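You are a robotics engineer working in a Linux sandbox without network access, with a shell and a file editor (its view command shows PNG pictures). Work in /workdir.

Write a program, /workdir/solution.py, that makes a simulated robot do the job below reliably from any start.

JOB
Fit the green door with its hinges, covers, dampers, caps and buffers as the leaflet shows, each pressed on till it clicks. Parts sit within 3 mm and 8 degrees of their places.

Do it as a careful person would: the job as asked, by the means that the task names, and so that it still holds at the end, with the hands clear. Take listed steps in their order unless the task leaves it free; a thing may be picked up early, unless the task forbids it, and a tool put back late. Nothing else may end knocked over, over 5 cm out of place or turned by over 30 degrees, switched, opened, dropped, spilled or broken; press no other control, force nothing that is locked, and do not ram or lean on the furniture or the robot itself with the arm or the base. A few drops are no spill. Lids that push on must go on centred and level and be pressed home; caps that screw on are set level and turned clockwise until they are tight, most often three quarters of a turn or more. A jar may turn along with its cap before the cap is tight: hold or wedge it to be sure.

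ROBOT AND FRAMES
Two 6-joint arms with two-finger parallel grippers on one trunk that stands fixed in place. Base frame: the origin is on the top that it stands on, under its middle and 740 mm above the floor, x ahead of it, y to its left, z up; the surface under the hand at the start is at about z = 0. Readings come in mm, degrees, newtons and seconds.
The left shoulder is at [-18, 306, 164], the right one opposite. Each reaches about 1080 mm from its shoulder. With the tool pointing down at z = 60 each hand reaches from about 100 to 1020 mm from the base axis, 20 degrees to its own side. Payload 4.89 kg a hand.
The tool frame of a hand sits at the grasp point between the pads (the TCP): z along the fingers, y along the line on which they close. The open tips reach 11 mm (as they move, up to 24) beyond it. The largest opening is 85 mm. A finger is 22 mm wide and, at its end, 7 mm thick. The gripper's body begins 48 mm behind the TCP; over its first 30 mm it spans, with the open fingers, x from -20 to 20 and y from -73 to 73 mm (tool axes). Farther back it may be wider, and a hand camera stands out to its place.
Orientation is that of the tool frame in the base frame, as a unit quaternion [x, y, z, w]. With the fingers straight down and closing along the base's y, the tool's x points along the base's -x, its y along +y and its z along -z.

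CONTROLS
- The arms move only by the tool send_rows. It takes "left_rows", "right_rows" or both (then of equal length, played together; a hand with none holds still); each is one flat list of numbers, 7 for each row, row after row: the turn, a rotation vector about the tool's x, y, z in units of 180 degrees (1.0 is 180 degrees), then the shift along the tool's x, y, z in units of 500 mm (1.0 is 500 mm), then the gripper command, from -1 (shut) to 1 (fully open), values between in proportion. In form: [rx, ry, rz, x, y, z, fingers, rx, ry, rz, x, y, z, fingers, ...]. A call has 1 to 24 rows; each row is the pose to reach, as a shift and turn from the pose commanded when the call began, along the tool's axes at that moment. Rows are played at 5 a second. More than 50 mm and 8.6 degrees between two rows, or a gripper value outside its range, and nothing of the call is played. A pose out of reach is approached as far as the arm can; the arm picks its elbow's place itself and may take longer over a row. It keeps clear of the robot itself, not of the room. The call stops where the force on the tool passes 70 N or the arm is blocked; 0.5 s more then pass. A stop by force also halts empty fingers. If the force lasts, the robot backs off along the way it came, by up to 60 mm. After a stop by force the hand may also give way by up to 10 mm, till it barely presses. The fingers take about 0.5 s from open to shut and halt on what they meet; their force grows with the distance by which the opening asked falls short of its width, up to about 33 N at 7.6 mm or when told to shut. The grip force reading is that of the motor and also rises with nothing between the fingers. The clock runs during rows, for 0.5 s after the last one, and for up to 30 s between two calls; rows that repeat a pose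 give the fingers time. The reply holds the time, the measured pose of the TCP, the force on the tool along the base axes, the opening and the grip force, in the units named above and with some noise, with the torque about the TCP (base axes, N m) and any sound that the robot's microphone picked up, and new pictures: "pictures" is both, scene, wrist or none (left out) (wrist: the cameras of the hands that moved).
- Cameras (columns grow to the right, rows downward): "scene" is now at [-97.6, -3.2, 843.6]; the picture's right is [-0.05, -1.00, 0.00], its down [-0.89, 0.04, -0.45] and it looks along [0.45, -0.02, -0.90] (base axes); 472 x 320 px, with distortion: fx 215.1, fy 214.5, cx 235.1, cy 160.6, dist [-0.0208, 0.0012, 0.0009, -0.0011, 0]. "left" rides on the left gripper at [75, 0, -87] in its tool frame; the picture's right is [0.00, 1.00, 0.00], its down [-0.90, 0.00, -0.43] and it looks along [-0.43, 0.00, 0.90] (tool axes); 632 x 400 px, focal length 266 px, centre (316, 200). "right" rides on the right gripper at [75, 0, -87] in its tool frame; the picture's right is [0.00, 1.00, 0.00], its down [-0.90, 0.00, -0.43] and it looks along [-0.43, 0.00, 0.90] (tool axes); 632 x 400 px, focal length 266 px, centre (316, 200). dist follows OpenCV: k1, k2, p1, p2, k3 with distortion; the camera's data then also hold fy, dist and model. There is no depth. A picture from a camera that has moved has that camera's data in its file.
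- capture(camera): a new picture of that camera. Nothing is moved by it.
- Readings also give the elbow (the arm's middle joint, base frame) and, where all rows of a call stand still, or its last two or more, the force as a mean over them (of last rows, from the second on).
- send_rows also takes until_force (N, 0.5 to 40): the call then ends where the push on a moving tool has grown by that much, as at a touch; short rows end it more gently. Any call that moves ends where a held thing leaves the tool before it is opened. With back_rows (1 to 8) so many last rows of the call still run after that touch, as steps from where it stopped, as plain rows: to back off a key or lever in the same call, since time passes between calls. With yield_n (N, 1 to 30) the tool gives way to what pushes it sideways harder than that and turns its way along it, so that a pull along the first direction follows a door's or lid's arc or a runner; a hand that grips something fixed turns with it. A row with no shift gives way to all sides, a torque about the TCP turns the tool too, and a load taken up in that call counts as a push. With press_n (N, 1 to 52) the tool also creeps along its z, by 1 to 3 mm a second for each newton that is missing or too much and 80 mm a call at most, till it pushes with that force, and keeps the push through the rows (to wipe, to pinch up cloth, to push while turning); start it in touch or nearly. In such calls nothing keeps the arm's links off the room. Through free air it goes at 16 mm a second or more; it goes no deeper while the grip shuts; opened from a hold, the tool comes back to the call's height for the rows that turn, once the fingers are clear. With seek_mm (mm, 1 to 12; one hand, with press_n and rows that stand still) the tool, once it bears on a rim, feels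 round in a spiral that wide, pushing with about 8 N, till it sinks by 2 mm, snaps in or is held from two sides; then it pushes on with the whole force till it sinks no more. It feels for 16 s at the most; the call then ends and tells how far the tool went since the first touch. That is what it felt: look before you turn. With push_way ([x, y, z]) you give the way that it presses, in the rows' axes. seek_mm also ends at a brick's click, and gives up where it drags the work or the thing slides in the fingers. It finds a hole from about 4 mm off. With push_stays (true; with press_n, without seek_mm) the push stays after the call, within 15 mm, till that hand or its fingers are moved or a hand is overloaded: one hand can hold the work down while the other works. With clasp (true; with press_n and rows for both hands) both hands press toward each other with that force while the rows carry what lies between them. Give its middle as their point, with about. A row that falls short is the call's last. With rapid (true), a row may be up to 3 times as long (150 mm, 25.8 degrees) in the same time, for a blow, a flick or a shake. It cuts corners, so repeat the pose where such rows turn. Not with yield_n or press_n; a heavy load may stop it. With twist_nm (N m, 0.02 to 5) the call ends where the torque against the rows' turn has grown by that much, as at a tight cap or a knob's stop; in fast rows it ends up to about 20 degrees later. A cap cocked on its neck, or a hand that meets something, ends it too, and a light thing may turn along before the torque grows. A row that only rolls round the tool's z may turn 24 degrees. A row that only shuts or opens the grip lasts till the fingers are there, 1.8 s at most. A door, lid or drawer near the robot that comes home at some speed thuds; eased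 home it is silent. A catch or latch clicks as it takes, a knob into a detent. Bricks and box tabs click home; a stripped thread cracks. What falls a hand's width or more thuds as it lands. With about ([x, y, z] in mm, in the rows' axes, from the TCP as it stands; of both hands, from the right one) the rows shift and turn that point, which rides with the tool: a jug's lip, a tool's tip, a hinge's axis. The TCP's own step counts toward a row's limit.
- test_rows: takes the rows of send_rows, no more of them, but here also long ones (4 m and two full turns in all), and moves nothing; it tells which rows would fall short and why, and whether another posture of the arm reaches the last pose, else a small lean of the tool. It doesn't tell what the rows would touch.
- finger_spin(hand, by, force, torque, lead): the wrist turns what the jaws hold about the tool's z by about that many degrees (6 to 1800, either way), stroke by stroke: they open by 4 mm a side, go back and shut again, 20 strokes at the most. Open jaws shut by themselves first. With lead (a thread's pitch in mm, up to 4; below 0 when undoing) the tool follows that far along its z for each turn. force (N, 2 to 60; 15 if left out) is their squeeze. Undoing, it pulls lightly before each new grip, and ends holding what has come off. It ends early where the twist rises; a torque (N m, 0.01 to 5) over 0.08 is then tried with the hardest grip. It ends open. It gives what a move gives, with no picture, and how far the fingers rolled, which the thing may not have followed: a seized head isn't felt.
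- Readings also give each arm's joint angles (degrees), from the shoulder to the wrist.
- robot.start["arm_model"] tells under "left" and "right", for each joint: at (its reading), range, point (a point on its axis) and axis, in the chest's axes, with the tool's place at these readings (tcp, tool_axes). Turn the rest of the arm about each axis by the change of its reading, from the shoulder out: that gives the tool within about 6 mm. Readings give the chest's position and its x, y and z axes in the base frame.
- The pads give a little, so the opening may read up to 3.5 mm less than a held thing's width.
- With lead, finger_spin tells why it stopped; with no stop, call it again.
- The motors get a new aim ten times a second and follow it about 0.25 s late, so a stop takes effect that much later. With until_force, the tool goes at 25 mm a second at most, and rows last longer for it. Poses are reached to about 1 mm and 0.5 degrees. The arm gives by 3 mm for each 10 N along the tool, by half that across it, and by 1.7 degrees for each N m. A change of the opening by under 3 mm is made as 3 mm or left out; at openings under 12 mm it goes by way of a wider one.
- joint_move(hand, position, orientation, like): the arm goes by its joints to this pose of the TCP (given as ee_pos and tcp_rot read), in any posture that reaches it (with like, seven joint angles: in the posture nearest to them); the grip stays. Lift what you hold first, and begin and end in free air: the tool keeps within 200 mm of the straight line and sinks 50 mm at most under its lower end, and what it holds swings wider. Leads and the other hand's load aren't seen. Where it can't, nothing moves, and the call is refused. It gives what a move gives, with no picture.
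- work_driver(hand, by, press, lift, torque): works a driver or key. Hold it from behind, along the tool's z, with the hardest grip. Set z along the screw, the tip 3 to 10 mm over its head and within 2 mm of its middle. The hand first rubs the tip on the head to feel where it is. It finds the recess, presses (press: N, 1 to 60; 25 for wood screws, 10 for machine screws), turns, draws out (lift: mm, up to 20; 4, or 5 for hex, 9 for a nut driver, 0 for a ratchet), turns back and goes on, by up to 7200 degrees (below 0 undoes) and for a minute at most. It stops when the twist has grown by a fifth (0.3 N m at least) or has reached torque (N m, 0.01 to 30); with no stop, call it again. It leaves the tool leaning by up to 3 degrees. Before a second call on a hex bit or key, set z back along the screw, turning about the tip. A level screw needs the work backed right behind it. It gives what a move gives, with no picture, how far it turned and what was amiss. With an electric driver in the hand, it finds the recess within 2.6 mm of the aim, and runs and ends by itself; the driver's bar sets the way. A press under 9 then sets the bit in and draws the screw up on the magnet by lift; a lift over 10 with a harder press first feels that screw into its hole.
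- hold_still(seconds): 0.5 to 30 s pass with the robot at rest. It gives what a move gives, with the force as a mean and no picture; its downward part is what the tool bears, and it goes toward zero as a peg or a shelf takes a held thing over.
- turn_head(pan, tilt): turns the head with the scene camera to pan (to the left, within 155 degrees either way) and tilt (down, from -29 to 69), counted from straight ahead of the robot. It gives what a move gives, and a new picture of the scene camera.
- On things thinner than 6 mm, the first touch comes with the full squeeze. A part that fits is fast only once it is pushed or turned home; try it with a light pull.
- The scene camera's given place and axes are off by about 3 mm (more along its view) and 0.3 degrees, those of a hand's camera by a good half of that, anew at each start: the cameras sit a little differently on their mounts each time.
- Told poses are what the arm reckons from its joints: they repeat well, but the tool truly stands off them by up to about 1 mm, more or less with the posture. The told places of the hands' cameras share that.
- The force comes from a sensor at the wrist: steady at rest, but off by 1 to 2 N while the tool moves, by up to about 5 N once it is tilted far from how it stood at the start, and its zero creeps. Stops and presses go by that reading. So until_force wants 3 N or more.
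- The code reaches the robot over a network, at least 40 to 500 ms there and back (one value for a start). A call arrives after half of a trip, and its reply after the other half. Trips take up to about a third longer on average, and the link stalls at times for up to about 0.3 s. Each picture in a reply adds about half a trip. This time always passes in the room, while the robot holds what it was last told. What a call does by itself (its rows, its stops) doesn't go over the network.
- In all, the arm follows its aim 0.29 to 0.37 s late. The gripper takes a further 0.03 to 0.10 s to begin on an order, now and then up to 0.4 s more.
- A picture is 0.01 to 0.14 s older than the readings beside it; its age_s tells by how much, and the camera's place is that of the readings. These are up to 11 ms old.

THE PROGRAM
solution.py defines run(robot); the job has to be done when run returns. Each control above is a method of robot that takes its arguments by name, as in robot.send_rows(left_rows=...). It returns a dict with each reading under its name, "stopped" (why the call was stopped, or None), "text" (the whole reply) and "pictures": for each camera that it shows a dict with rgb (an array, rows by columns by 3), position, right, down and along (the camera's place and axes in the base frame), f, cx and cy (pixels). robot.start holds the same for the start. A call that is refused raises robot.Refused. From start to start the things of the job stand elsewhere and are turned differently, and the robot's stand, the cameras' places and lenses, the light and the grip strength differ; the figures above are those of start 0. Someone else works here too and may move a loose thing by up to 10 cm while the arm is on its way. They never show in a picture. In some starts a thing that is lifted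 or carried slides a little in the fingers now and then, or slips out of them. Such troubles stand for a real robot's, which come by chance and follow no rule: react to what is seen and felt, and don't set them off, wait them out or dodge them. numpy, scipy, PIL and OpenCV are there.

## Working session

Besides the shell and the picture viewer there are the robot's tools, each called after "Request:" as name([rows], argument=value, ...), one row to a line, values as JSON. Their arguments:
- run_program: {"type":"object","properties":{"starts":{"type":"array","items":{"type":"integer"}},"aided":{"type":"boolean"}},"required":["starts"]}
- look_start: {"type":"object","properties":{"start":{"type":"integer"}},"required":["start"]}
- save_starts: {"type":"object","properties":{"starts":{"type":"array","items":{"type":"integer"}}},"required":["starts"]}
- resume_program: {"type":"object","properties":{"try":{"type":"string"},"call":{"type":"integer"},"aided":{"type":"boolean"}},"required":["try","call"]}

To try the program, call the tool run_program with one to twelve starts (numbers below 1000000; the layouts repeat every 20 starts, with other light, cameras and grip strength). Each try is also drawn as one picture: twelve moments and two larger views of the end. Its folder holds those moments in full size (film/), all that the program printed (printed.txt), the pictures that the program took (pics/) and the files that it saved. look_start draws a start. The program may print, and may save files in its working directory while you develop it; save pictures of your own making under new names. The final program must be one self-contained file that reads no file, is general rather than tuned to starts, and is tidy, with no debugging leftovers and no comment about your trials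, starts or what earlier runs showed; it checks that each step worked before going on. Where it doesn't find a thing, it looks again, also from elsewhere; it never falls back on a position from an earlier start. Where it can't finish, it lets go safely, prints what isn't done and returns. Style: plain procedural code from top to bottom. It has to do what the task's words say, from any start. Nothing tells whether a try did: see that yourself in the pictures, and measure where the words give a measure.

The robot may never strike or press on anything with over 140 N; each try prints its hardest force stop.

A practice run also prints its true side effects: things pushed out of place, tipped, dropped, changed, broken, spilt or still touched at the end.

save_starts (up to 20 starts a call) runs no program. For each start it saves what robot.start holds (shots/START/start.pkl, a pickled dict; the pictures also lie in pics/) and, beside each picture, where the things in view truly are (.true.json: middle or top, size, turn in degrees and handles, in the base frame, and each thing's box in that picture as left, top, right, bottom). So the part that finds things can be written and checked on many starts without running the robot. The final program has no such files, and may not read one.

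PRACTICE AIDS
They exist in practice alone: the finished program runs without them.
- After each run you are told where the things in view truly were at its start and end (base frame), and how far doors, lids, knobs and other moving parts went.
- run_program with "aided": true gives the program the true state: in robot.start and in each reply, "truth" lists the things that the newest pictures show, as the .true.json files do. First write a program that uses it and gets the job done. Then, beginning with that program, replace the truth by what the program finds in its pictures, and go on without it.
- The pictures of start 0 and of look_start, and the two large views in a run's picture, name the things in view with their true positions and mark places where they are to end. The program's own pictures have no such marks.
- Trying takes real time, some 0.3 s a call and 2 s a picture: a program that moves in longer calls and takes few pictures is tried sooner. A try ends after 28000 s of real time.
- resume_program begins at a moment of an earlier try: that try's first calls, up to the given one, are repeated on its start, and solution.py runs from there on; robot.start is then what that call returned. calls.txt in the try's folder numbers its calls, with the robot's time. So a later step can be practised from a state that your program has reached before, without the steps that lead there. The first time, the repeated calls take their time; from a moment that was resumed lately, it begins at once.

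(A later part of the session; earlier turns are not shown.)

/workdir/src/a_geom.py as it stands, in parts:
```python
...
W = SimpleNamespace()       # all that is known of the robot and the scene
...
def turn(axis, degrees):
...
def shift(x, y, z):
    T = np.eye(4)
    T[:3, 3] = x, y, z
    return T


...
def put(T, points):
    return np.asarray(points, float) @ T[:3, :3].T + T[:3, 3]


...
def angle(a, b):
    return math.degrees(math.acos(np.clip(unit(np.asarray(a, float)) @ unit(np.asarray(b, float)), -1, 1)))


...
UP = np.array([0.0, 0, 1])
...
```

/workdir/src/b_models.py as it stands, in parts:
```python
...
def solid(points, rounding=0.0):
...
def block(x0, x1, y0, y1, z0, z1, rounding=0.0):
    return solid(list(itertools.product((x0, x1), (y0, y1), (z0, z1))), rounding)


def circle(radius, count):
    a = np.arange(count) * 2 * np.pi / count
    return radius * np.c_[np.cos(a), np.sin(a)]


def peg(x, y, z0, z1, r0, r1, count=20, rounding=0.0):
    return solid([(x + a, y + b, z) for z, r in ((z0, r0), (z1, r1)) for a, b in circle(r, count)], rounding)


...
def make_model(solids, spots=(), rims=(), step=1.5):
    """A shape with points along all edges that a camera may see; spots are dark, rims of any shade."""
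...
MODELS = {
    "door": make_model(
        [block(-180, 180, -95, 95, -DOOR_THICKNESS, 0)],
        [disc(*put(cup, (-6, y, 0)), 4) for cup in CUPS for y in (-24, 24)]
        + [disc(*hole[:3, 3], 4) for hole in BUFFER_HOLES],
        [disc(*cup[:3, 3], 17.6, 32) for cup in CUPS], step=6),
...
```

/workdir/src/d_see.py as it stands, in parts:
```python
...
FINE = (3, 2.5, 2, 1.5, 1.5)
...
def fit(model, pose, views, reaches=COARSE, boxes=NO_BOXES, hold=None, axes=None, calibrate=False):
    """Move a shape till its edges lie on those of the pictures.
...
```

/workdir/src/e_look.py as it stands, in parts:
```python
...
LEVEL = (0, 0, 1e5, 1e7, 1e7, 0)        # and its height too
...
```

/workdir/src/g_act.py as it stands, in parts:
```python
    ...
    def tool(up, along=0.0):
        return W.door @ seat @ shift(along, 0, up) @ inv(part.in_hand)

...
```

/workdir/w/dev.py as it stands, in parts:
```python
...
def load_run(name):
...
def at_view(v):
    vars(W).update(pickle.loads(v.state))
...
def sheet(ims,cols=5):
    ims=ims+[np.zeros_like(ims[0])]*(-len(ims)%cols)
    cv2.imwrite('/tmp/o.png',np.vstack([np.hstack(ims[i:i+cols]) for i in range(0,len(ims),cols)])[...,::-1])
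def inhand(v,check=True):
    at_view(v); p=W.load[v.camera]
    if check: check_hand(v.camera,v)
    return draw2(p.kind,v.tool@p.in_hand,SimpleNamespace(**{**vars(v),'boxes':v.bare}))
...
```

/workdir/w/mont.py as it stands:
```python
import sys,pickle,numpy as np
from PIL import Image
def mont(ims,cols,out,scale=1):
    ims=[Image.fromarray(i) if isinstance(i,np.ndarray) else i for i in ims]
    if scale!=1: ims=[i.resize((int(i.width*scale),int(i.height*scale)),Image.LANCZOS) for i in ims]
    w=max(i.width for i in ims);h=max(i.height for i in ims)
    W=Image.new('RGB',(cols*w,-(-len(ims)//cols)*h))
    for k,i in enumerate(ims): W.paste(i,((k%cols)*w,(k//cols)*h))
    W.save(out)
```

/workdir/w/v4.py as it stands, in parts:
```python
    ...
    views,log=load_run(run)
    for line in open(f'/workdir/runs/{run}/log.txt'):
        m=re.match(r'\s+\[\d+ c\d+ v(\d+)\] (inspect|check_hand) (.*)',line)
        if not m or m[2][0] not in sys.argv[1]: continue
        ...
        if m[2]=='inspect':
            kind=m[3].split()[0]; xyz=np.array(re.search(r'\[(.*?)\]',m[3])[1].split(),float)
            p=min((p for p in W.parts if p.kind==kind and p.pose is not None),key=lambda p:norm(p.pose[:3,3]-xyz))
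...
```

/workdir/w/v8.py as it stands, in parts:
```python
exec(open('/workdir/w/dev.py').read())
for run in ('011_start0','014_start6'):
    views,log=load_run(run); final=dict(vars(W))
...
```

```bash
cd /workdir && cat > w/lg.sh <<'P'
#!/bin/bash
# lg.sh RUN pattern
grep -E "$2" /workdir/runs/$1/log.txt | sed -E 's/^ +//; s/ c[0-9]+ v/ v/; s/\. /\ /g; s/\.\]/]/g; s/-0([] ])/0\1/g; s/ +/ /g; s/true-mine\(tool\)/err/' | cut -c1-${3:-170}
P
chmod +x w/lg.sh; w/lg.sh 015_start5 "check_hand|Setback|plan_carry|press |feel_in|SHORT|<c" | head -70; echo; w/lg.sh 015_start7 "check_hand|Setback|plan_carry|press |feel_in|SHORT|<c|plan_leave" | head -64
```

```text
[90 v21] plan_carry hinge to seat c0 r w16/36 t0 at [31 0 32] room 0 -> r w16/28 t0 at [31 0 32] room 0 [236 -22] cpu 1
<c55> stopped in row 1 (right hand): the held thing left the tool; the commanded pose is now the measured one | 
Setback: the hinge has slipped from the fingers.
[136 v28] plan_carry hinge to seat c0 r w16/36 t0 at [31 0 32] room 0 -> r w16/28 t0 at [31 0 32] room 0 [236 -22] cpu 0
[166 v30] check_hand 0.69 o16.0 d[-0.7 -0.6 -0.1][0 0.5 0] err [ 0.6 0.1 -0.8]
[171 v32] check_hand 0.74 o16.0 d[-0.2 0.1 0][0 0.3 0] err [-0.6 0.3 -0.5]
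<c91> stopped in row 3 (right hand): it sank and bears again, or is held from two sides; the commanded pose is now the measured one | time_s: 183.0 left_ee_pos: [220.1, 2
[183 v32] feel_in moved [-0.1 -1.3 -9.8]
[205 v33] press 0.4->-1.4 f[-3 -4 23] clicks 1
[215 v36] plan_carry hinge to seat c7 l w16/36 t0 at [31 0 32] room 0 -> l w16/28 t0 at [31 0 32] room 0 [206 206] cpu 0
[245 v38] check_hand 0.73 o16.0 d[0.9 -0.2 0.7][0 0.8 0] err [ 0.8 0.7 -0.3]
[268 v40] check_hand 0.76 o16.0 d[0.3 -0.3 -0.1][0 0 0] err [ 1.2 0.3 -0.7]
[299 v41] press 0.0->-1.4 f[-5 4 22] clicks 1
[313 v44] plan_carry cover to seat c20 r w23/43 t12 at [ 0 -24 23] room 0 -> r w23/35 t0 at [ 0 -24 23] room 0 [245 -21] cpu 1
[339 v46] check_hand 0.76 o23.2 d[-0.7 -1 0.5][0 0 -0.2] err [ 1.8 -0.1 -1.2]
[343 v48] check_hand 0.74 o23.2 d[0.1 -0.1 0][0 0 0.1] err [ 1.2 0.6 -1.2]
[358 v48] press 0.5->-2.4 f[-1 1 12] clicks 1
[374 v51] plan_carry cover to seat c29 l w69/85 t15 at [ 1 0 16] room 0 -> l w69/81 t15 at [ 1 0 16] room 0 [215 207] cpu 0
[396 v53] check_hand 0.75 o68.8 d[4.3 -0.1 4.3][0 -5.9 0] err [-2.7 -0.6 6 ]
[418 v55] check_hand 0.74 o68.8 d[-0.2 0 0.3][0 -0.1 0] err [-2.7 0.1 5.8]
<c225> stopped in row 3 (left hand): it sank and bears again, or is held from two sides; the commanded pose is now the measured one | time_s: 429.2 left_ee_pos: [216.8, 2
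[429 v55] feel_in moved [ 4 0.2 -6.3]
Setback: the cover is not seen to lie on its seat.
[474 v58] press 1.2->-0.1 f[-5 3 17] clicks 1
[489 v61] plan_carry damper to seat c3 r w23/43 t0 at [0 0 19] room 0 -> r w23/35 t0 at [0 0 19] room 0 [203 -28] cpu 1
[518 v63] check_hand 0.75 o22.8 d[0.3 -0.2 -0.4][0 3 0] err [ 0.1 -0.1 -0.9]
[535 v65] check_hand 0.73 o22.8 d[0.1 -0.2 0][0 0.2 0] err [ 0 0.4 -0.2]
<c289> stopped in row 3 (right hand): it sank and bears again, or is held from two sides; the commanded pose is now the measured one | time_s: 550.9 left_ee_pos: [358.3, 
[551 v65] feel_in moved [-1.5 -0.3 -7.3]
[556 v65] press 0.1->-1.3 f[-1 -4 14] clicks 1
[573 v68] plan_carry damper to seat c6 l w23/43 t0 at [0 0 19] room 0 -> l w23/35 t0 at [0 0 19] room 0 [173 201] cpu 0
[600 v70] check_hand 0.75 o22.8 d[1.7 -0.3 -3.1][0 1.1 0] err [ 2.2 0.1 -1 ]
[624 v72] check_hand 0.71 o22.8 d[-0.1 -0.1 -0.1][0 0.1 0] err [ 2.4 0 -0.9]
[639 v72] press -0.2->-1.6 f[-10 3 14] clicks 1
[655 v75] plan_carry cap to seat c4 r w22/42 t0 at [0 0 20] room 0 -> r w22/34 t0 at [0 0 20] room 0 [172 -32] cpu 1
[685 v77] check_hand 0.78 o22.4 d[0.2 0.4 0.5][0 -2 0] err [ 0.3 0.6 -0.3]
[708 v79] check_hand 0.79 o22.4 d[-0.4 0.1 0.6][0 0.4 0] err [ 0.2 0.2 -0.5]
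[722 v79] press 0.9->-0.3 f[-2 -3 10] clicks 1
[740 v82] plan_carry cap to seat c17 l w22/29 t0 at [0 0 20] room 8 -> l w22/34 t0 at [0 0 20] room 0 [142 196] cpu 0
[769 v84] check_hand 0.69 o22.4 d[-1.1 -0.1 1][0 -0.3 0] err [-0.4 -0.3 0.1]
[788 v86] check_hand 0.73 o22.4 d[0.1 0.1 0][0 0 0] err [-0.6 -0.2 0.3]
[800 v86] press 1.6->0.2 f[-3 3 13] clicks 1
[816 v89] plan_carry buffer to seat c54 r w8/28 t3 at [-20 0 -15] room 0 -> l w14/26 t0 at [0 0 24] room 0 lift 3 [346 267] HANDOVER cpu 12
[855 v91] check_hand 0.60 o7.2 d[6.7 -0.1 -2][0 -1.4 0] err [ 2.7 -0.3 -6.4]
[883 v93] check_hand 0.56 o13.2 d[-4.3 -0.3 -0.3][0 -1.3 0] err [ 3.2 0.4 -3.1]
[900 v95] check_hand 0.52 o13.2 d[0 -0.1 0][0 -0.1 0] err [ 3.3 0.7 -2.7]
<c471> stopped in row 3 (left hand): it sank and bears again, or is held from two sides; the commanded pose is now the measured one | time_s: 915.5 left_ee_pos: [340.8, 2
[916 v95] feel_in moved [-1.5 -1.1 -5.7]
[933 v96] press 0.5->-0.9 f[-2 1 12] clicks 1
[953 v99] plan_carry buffer to seat c56 l w8/28 t3 at [-20 0 -14] room 0 -> r w14/26 t0 at [0 0 24] room 0 lift 3 [388 -46] HANDOVER cpu 2
[976 v101] check_hand 0.42 o7.6 d[8.4 0 -0.7][0 -0.9 0] err [-0.6 0.5 -9.2]
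[1002 v103] check_hand 0.52 o13.2 d[-8.8 0 1.1][0 7.5 0] err [0.5 0 0.6]
[1007 v105] check_hand 0.50 o13.2 d[0 0 0][0 -0.1 0] err [ 0.1 -0.5 0.9]
[1039 v106] press 0.2->-1.0 f[-2 -3 15] clicks 1

[91 v21] plan_carry hinge to seat c4 r w16/36 t9 at [27 0 31] room 0 -> r w16/28 t15 at [27 0 31] room 0 [ 327 -145] cpu 1
[116 v23] check_hand 0.75 o16.0 d[-0.1 0.7 -0.4][0 0.1 0] err [-0.5 -0.5 -0.1]
[119 v25] check_hand 0.78 o16.0 d[0.1 -0.3 -0.1][0 -0.2 0] err [-0.6 0.1 -0.9]
[141 v26] press 0.1->-1.1 f[-5 -3 20] clicks 1
[151 v29] plan_carry hinge to seat c18 r w16/36 t12 at [27 0 30] room 0 -> r w16/28 t15 at [27 0 30] room 0 [415 68] cpu 0
<c93> SHORT right at [ 71 32 91 131 95 -67] gap -10 goal [ 71 35 93 137 97 -84] other [ 10 -5 110 105 90 38]
Setback: the fingers met something on the way to the hinge.
[177 v34] plan_carry hinge to seat c19 r w16/36 t23 at [31 0 30] room 0 -> r w16/28 t0 at [31 0 30] room 0 [415 68] cpu 0
<c105> SHORT right at [ 70 40 76 113 94 -45] gap -1 goal [ 78 36 87 128 113 -76] other [ 10 -5 110 105 90 -86]
Setback: the right arm did not get where it was sent: it fell short.
[197 v38] plan_carry hinge to seat c23 r w16/36 t14 at [27 0 22] room 0 -> r w16/28 t30 at [27 0 22] room 0 [415 68] cpu 0
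<c127> stopped in row 6 (right hand): the held thing left the tool; the commanded pose is now the measured one | 
Setback: the hinge has slipped from the fingers.
[252 v47] plan_carry hinge to seat c17 l w16/36 t21 at [23 0 23] room 0 -> l w16/28 t45 at [23 0 23] room 0 [415 68] cpu 0
[282 v49] check_hand 0.47 o16.0 d[0.1 -0.4 0.2][0 0 0] err [-0.4 0.7 -0.7]
[285 v51] check_hand 0.50 o16.0 d[0 -0.4 -0.2][0 -0.1 0] err [-0.4 0.4 -0.4]
<c164> None | time_s: 310.5 left_ee_pos: [436.9, 60.6, 54.6] left_tcp_rot: [0.179, 0.905, -0.073, 0.378] left_contact_force: [-3.1, 1.5, 5.7] left_mean force: [-0.15, 0.0
[310 v51] feel_in moved [ -1.1 1.5 -12.3]
[333 v52] press 0.9->-0.4 f[-5 3 19] clicks 1
[346 v57] plan_carry cover to seat c11 r w69/85 t0 at [ 3 0 15] room 0 -> r w69/81 t0 at [ 3 0 15] room 0 [ 321 -141] cpu 1
[369 v59] check_hand 0.71 o68.7 d[1.1 -0.2 -2.5][0 0.6 0] err [ 1.8 -0.1 -1.5]
[369 v59] plan_leave r w69/81 t1 at [ 2 0 17] room 0
[372 v61] check_hand 0.71 o68.7 d[0 -0.1 0][0 0.1 0] err [ 1.3 0 -1.6]
[386 v61] press 0.5->-1.5 f[-6 -3 18] clicks 1
[397 v64] plan_carry cover to seat c14 l w23/43 t0 at [ 0 -21 22] room 0 -> l w23/35 t0 at [ 0 -21 22] room 0 [406 73] cpu 0
[414 v66] check_hand 0.69 o23.1 d[0.1 -0.3 -2.6][0 0 -0.1] err [ 0.6 0.3 -2.9]
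[414 v66] plan_leave l w23/35 t0 at [ 0 -21 25] room 1
[417 v68] check_hand 0.75 o22.8 d[0.2 0.5 -2.2][0 0 -4.5] err [ 0.4 0.3 -3.7]
[417 v68] plan_leave l w23/35 t5 at [ 0 -23 26] room 0
[438 v68] press -1.4->-2.5 f[-6 4 34] clicks 0
[455 v71] plan_carry damper to seat c8 r w23/43 t15 at [-4 0 19] room 0 -> r w23/35 t15 at [-4 0 19] room 0 [ 360 -158] cpu 1
[476 v73] check_hand 0.71 o22.8 d[-0.1 0.1 0][0 0.2 0] err [ 0.5 -0.7 0.2]
[479 v75] check_hand 0.70 o22.8 d[0 0 -0.1][0 0.2 0] err [ 0.5 0.4 -0.6]
[493 v75] press 0.8->-0.6 f[-3 -2 16] clicks 1
[504 v78] plan_carry damper to seat c19 l w23/43 t1 at [15 0 16] room 0 -> l w23/35 t0 at [15 0 16] room 0 [447 55] cpu 0
[523 v80] check_hand 0.71 o22.8 d[2.4 -1 -1.8][0 1.6 0] err [ 0.6 0.3 -1.9]
[523 v80] plan_leave l w23/35 t2 at [12 1 19] room 0
[544 v82] check_hand 0.69 o22.8 d[-0.2 0.3 -0.2][0 0.1 0] err [ 0.9 1.1 -1.8]
[558 v82] press -0.9->-2.3 f[-1 1 14] clicks 1
[576 v85] plan_carry cap to seat c5 r w22/42 t0 at [ 3 0 20] room 0 -> r w22/34 t0 at [ 3 0 20] room 0 [ 391 -170] cpu 1
[595 v87] check_hand 0.77 o22.4 d[-0.1 -0.5 0.5][0 -1.8 0] err [-0.8 -0.2 -0.5]
[612 v89] check_hand 0.76 o22.4 d[-0.1 0.1 0.1][0 0.1 0] err [-0.4 0.3 0.2]
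[625 v89] press 0.9->-0.1 f[-2 -2 9] clicks 1
[639 v92] plan_carry cap to seat c21 r w22/42 t0 at [0 0 20] room 0 -> r w22/34 t0 at [0 0 20] room 0 [477 44] cpu 0
[673 v96] check_hand 0.70 o22.4 d[0 0 0][0 -0.2 0] err [ 0.7 -0.1 -0.2]
[692 v98] check_hand 0.74 o22.4 d[-0.1 -0.1 0][0 -0.5 0] err [ 1.1 -0.4 0.3]
[703 v98] press 1.7->0.2 f[-1 -3 10] clicks 1
[720 v101] plan_carry buffer to seat c55 r w8/20 t3 at [-22 0 -15] room 3 -> l w14/26 t0 at [0 0 24] room 0 lift 3 [296 162] HANDOVER cpu 11
[749 v103] check_hand 0.56 o7.5 d[3.8 -0.6 -0.9][0 -2.8 0] err [ 1.6 -0.4 -4.6]
[776 v105] check_hand 0.40 o13.6 d[-3.1 -0.1 3.6][0 9.4 0] err [-2.1 -0.1 3.3]
[776 v105] plan_leave None
Setback: the buffer or the door has shifted.
[776 v106] check_hand 0.43 o13.6 d[0 0 0][0 0 0] err [-2.1 -0.1 3.3]
[776 v106] plan_leave None
[776 v106] plan_leave None
[776 v106] plan_leave None
Setback: there is no place to lay the buffer.
[776 v107] check_hand 0.43 o13.6 d[0 0 0][0 0 0] err [-2.1 -0.1 3.3]
[776 v107] plan_leave None
[776 v107] plan_leave None
[776 v107] plan_leave None
Setback: there is no place to lay the buffer.
[776 v108] check_hand 0.43 o13.6 d[0 0 0][0 0 0] err [-2.1 -0.1 3.3]
[776 v108] plan_leave None
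```

```bash
cd /workdir && cat > w/v5.py <<'P'
exec(open('/workdir/w/dev.py').read())
def tr(v):
    at_view(v); p=W.load[v.camera]; mine=put(v.tool@p.in_hand,MODELS[p.kind].middle)
    o=min(v.truth,key=lambda o:norm(np.array(o['centre'])-mine)); print(v.number,p.kind,((o['centre']-mine)@v.tool[:3,:3]).round(1),'tilt',o.get('tilt'),round(angle((v.tool@p.in_hand)[:3,2],UP)),o['size'])
views,log=load_run('015_start5'); ims=[]
for n in (53,70,91,93,101):
    tr(views[n]); ims.append(inhand(views[n],False))
views,log=load_run('015_start7')
for n in (59,66,80,103,105):
    tr(views[n]); ims.append(inhand(views[n],False))
sheet(ims)
P
python3 w/v5.py
```

```text
53 cover [ 0.3 -0.5  0.8] tilt 0 0 [69.0, 23.0, 8.0]
70 damper [ 0.5 -0.3  2. ] tilt 1 0 [23.0, 39.0, 21.0]
91 buffer [ 0.7 -0.2  0.4] tilt 44 45 [14.0, 14.0, 18.0]
93 buffer [ 7.5  0.1 -2.8] tilt 1 0 [14.0, 14.0, 18.0]
101 buffer [ 0.1  0.6 -0.9] tilt 45 48 [14.0, 14.0, 18.0]
59 cover [ 0.7 -0.3  1. ] tilt 1 0 [69.0, 23.0, 8.0]
66 cover [ 0.4  0.4 -0.3] tilt 0 0 [69.0, 23.0, 8.0]
80 damper [-1.8 -0.6 -0.2] tilt 1 0 [23.0, 39.0, 21.0]
103 buffer [ 0.7  0.1 -0.8] tilt 34 36 [14.0, 14.0, 18.0]
105 buffer [-5.2  0.  -0.4] tilt 2 0 [14.0, 14.0, 18.0]
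```

View /tmp/o.png

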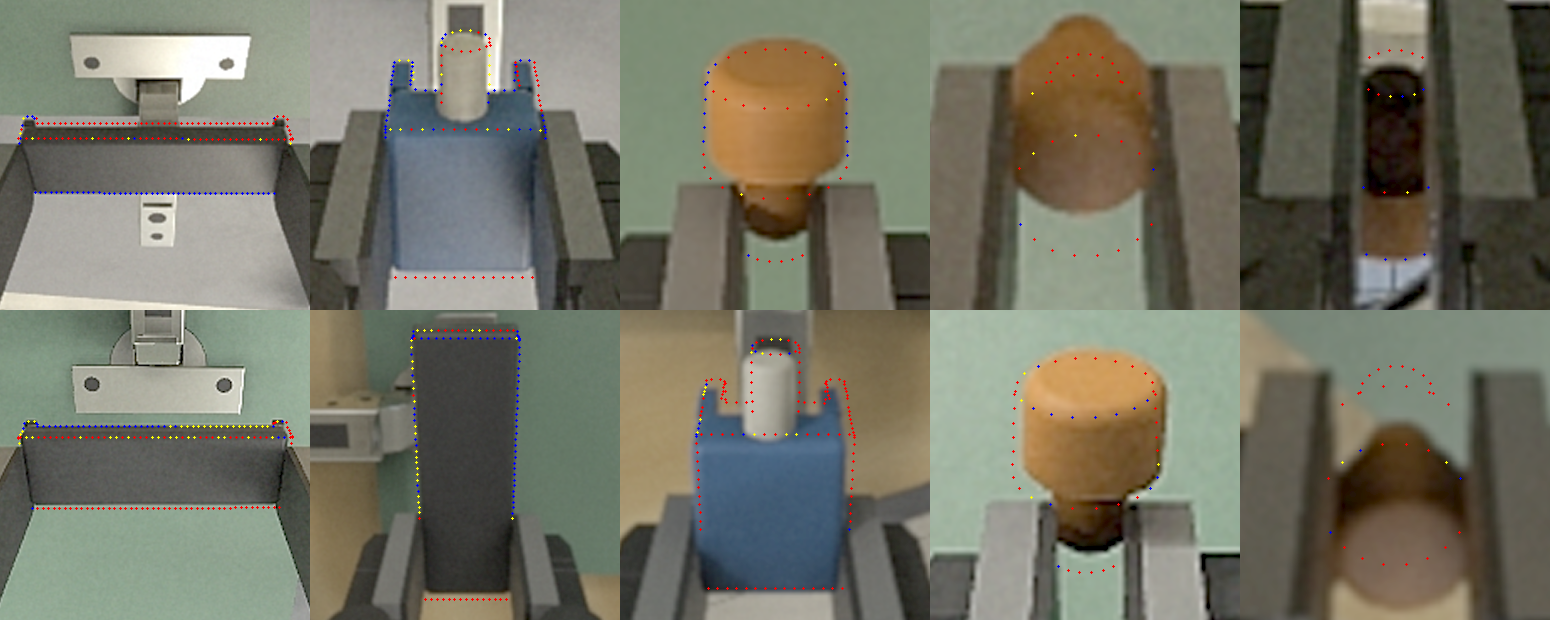

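```bash
cd /workdir && cat > w/v9.py <<'P'
exec(open('/workdir/w/dev.py').read())
import re
def mk(kind,r,e):
    if kind=='cover': return make_model([block(-11.5+e, 11.5-e, -34.5+e, 34.5-e, -2, 4-e, r), block(-11.5, 11.5, -34.5, -31.5, -4, -2), block(-11.5, 11.5, 31.5, 34.5, -4, -2)])
    if kind=='damper': return make_model([block(-14+e, 14-e, -11.5+e, 11.5-e, -1.5, 10.5-e, r),block(-14, 14, -11.5, -8.5, -10.5, -1.5), block(-14, 14, 8.5, 11.5, -10.5, -1.5),solid([(x, a, 4.5 + b) for x in (-25, -14) for a, b in circle(3.5, 16)],min(r,1))])
    if kind=='cap': return make_model([block(-15+e, 15-e, -11.2+e, 11.2-e, 3, 6-e, r), block(-15, 15, -11.2, -8.4, -6, 3), block(-15, 15, 8.4, 11.2, -6, 3)])
    if kind=='buffer': return make_model([peg(0, 0, 0, 9, 7-e, 6.5-e,20,r), peg(0, 0, -9, 0, 3.8-e, 3.8-e,20,r)])
cases={}
for run in ('015_start5','015_start7','014_start6'):
    views,log=load_run(run)
    for line in open(f'/workdir/runs/{run}/log.txt'):
        m=re.match(r'\s+\[\d+ c\d+ v(\d+)\] (inspect|check_hand) (.*)',line)
        if not m: continue
        n=int(m[1]); v=views[n]
        if m[2]=='inspect':
            at_view(v); kind=m[3].split()[0]
            a=[np.array(x.split(),float) for x in re.findall(r'\[(.*?)\]',m[3])]
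            T=shift(*a[0]); T[:3,:3]=Rotation.from_euler('ZYX',a[1],degrees=True).as_matrix()
            if kind!='hinge' and '015' in run: cases.setdefault(kind,[]).append(('i',v,views[n-1:n+1],T))
        elif v.truth:
            at_view(v); p=W.load[v.camera]; T=v.tool@p.in_hand; mine=put(T,MODELS[p.kind].middle)
            c=min((np.array(o['centre']) for o in v.truth),key=lambda c:norm(c-mine))
            if p.kind!='hinge' and norm(c-mine)<1.5: cases.setdefault(p.kind,[]).append(('h',v,[SimpleNamespace(**{**vars(v),'boxes':v.bare})],T))
for kind,cs in cases.items():
    print(kind,''.join(c[0] for c in cs))
    for e in (0,0.3,0.6):
      row=[]
      for r in (0,0.7,1.4,2.1,2.8):
        m=mk(kind,r,e); s={'i':[],'h':[]}
        for typ,v,vs,T in cs:
            at_view(v)
            if typ=='i': s[typ].append(fit(m,T,vs,FINE,hold=(T,LEVEL),axes=np.eye(4))[1])
            else:
                A=v.tool@turn(Y,-35); s[typ].append(fit(m,T,vs,FINE,hold=(T,(1,1,1e4,1e4,1e3,1e4)),axes=A)[1])
        row.append(f"r{r}: {np.mean(s['i']):.2f}/{np.mean(s['h']):.2f}")
      print('  e',e,*row)
P
python3 w/v9.py
```

```text
cover iihiihih
  e 0 r0: 0.62/0.41 r0.7: 0.69/0.44 r1.4: 0.71/0.60 r2.1: 0.68/0.63 r2.8: 0.62/0.52
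  e 0.3 r0: 0.72/0.47 r0.7: 0.69/0.63 r1.4: 0.62/0.61 r2.1: 0.54/0.48 r2.8: 0.52/0.50
  e 0.6 r0: 0.63/0.62 r0.7: 0.55/0.53 r1.4: 0.52/0.43 r2.1: 0.50/0.46 r2.8: 0.49/0.43
damper ihhiihhi
  e 0 r0: 0.56/0.61 r0.7: 0.62/0.64 r1.4: 0.68/0.70 r2.1: 0.70/0.69 r2.8: 0.64/0.63
  e 0.3 r0: 0.68/0.68 r0.7: 0.68/0.68 r1.4: 0.64/0.63 r2.1: 0.57/0.57 r2.8: 0.53/0.54
  e 0.6 r0: 0.64/0.64 r0.7: 0.57/0.57 r1.4: 0.50/0.53 r2.1: 0.46/0.51 r2.8: 0.43/0.52
cap ihhihihhiihh
  e 0 r0: 0.72/0.68 r0.7: 0.77/0.74 r1.4: 0.71/0.67 r2.1: 0.59/0.57 r2.8: 0.50/0.53
  e 0.3 r0: 0.69/0.71 r0.7: 0.59/0.63 r1.4: 0.49/0.54 r2.1: 0.44/0.50 r2.8: 0.42/0.49
  e 0.6 r0: 0.49/0.56 r0.7: 0.42/0.49 r1.4: 0.39/0.47 r2.1: 0.38/0.47 r2.8: 0.37/0.50
buffer ihihhih
  e 0 r0: 0.59/0.45 r0.7: 0.64/0.46 r1.4: 0.64/0.47 r2.1: 0.61/0.41 r2.8: 0.56/0.38
  e 0.3 r0: 0.52/0.43 r0.7: 0.56/0.45 r1.4: 0.53/0.40 r2.1: 0.49/0.37 r2.8: 0.46/0.36
  e 0.6 r0: 0.48/0.40 r0.7: 0.51/0.41 r1.4: 0.49/0.34 r2.1: 0.44/0.32 r2.8: 0.40/0.32
```

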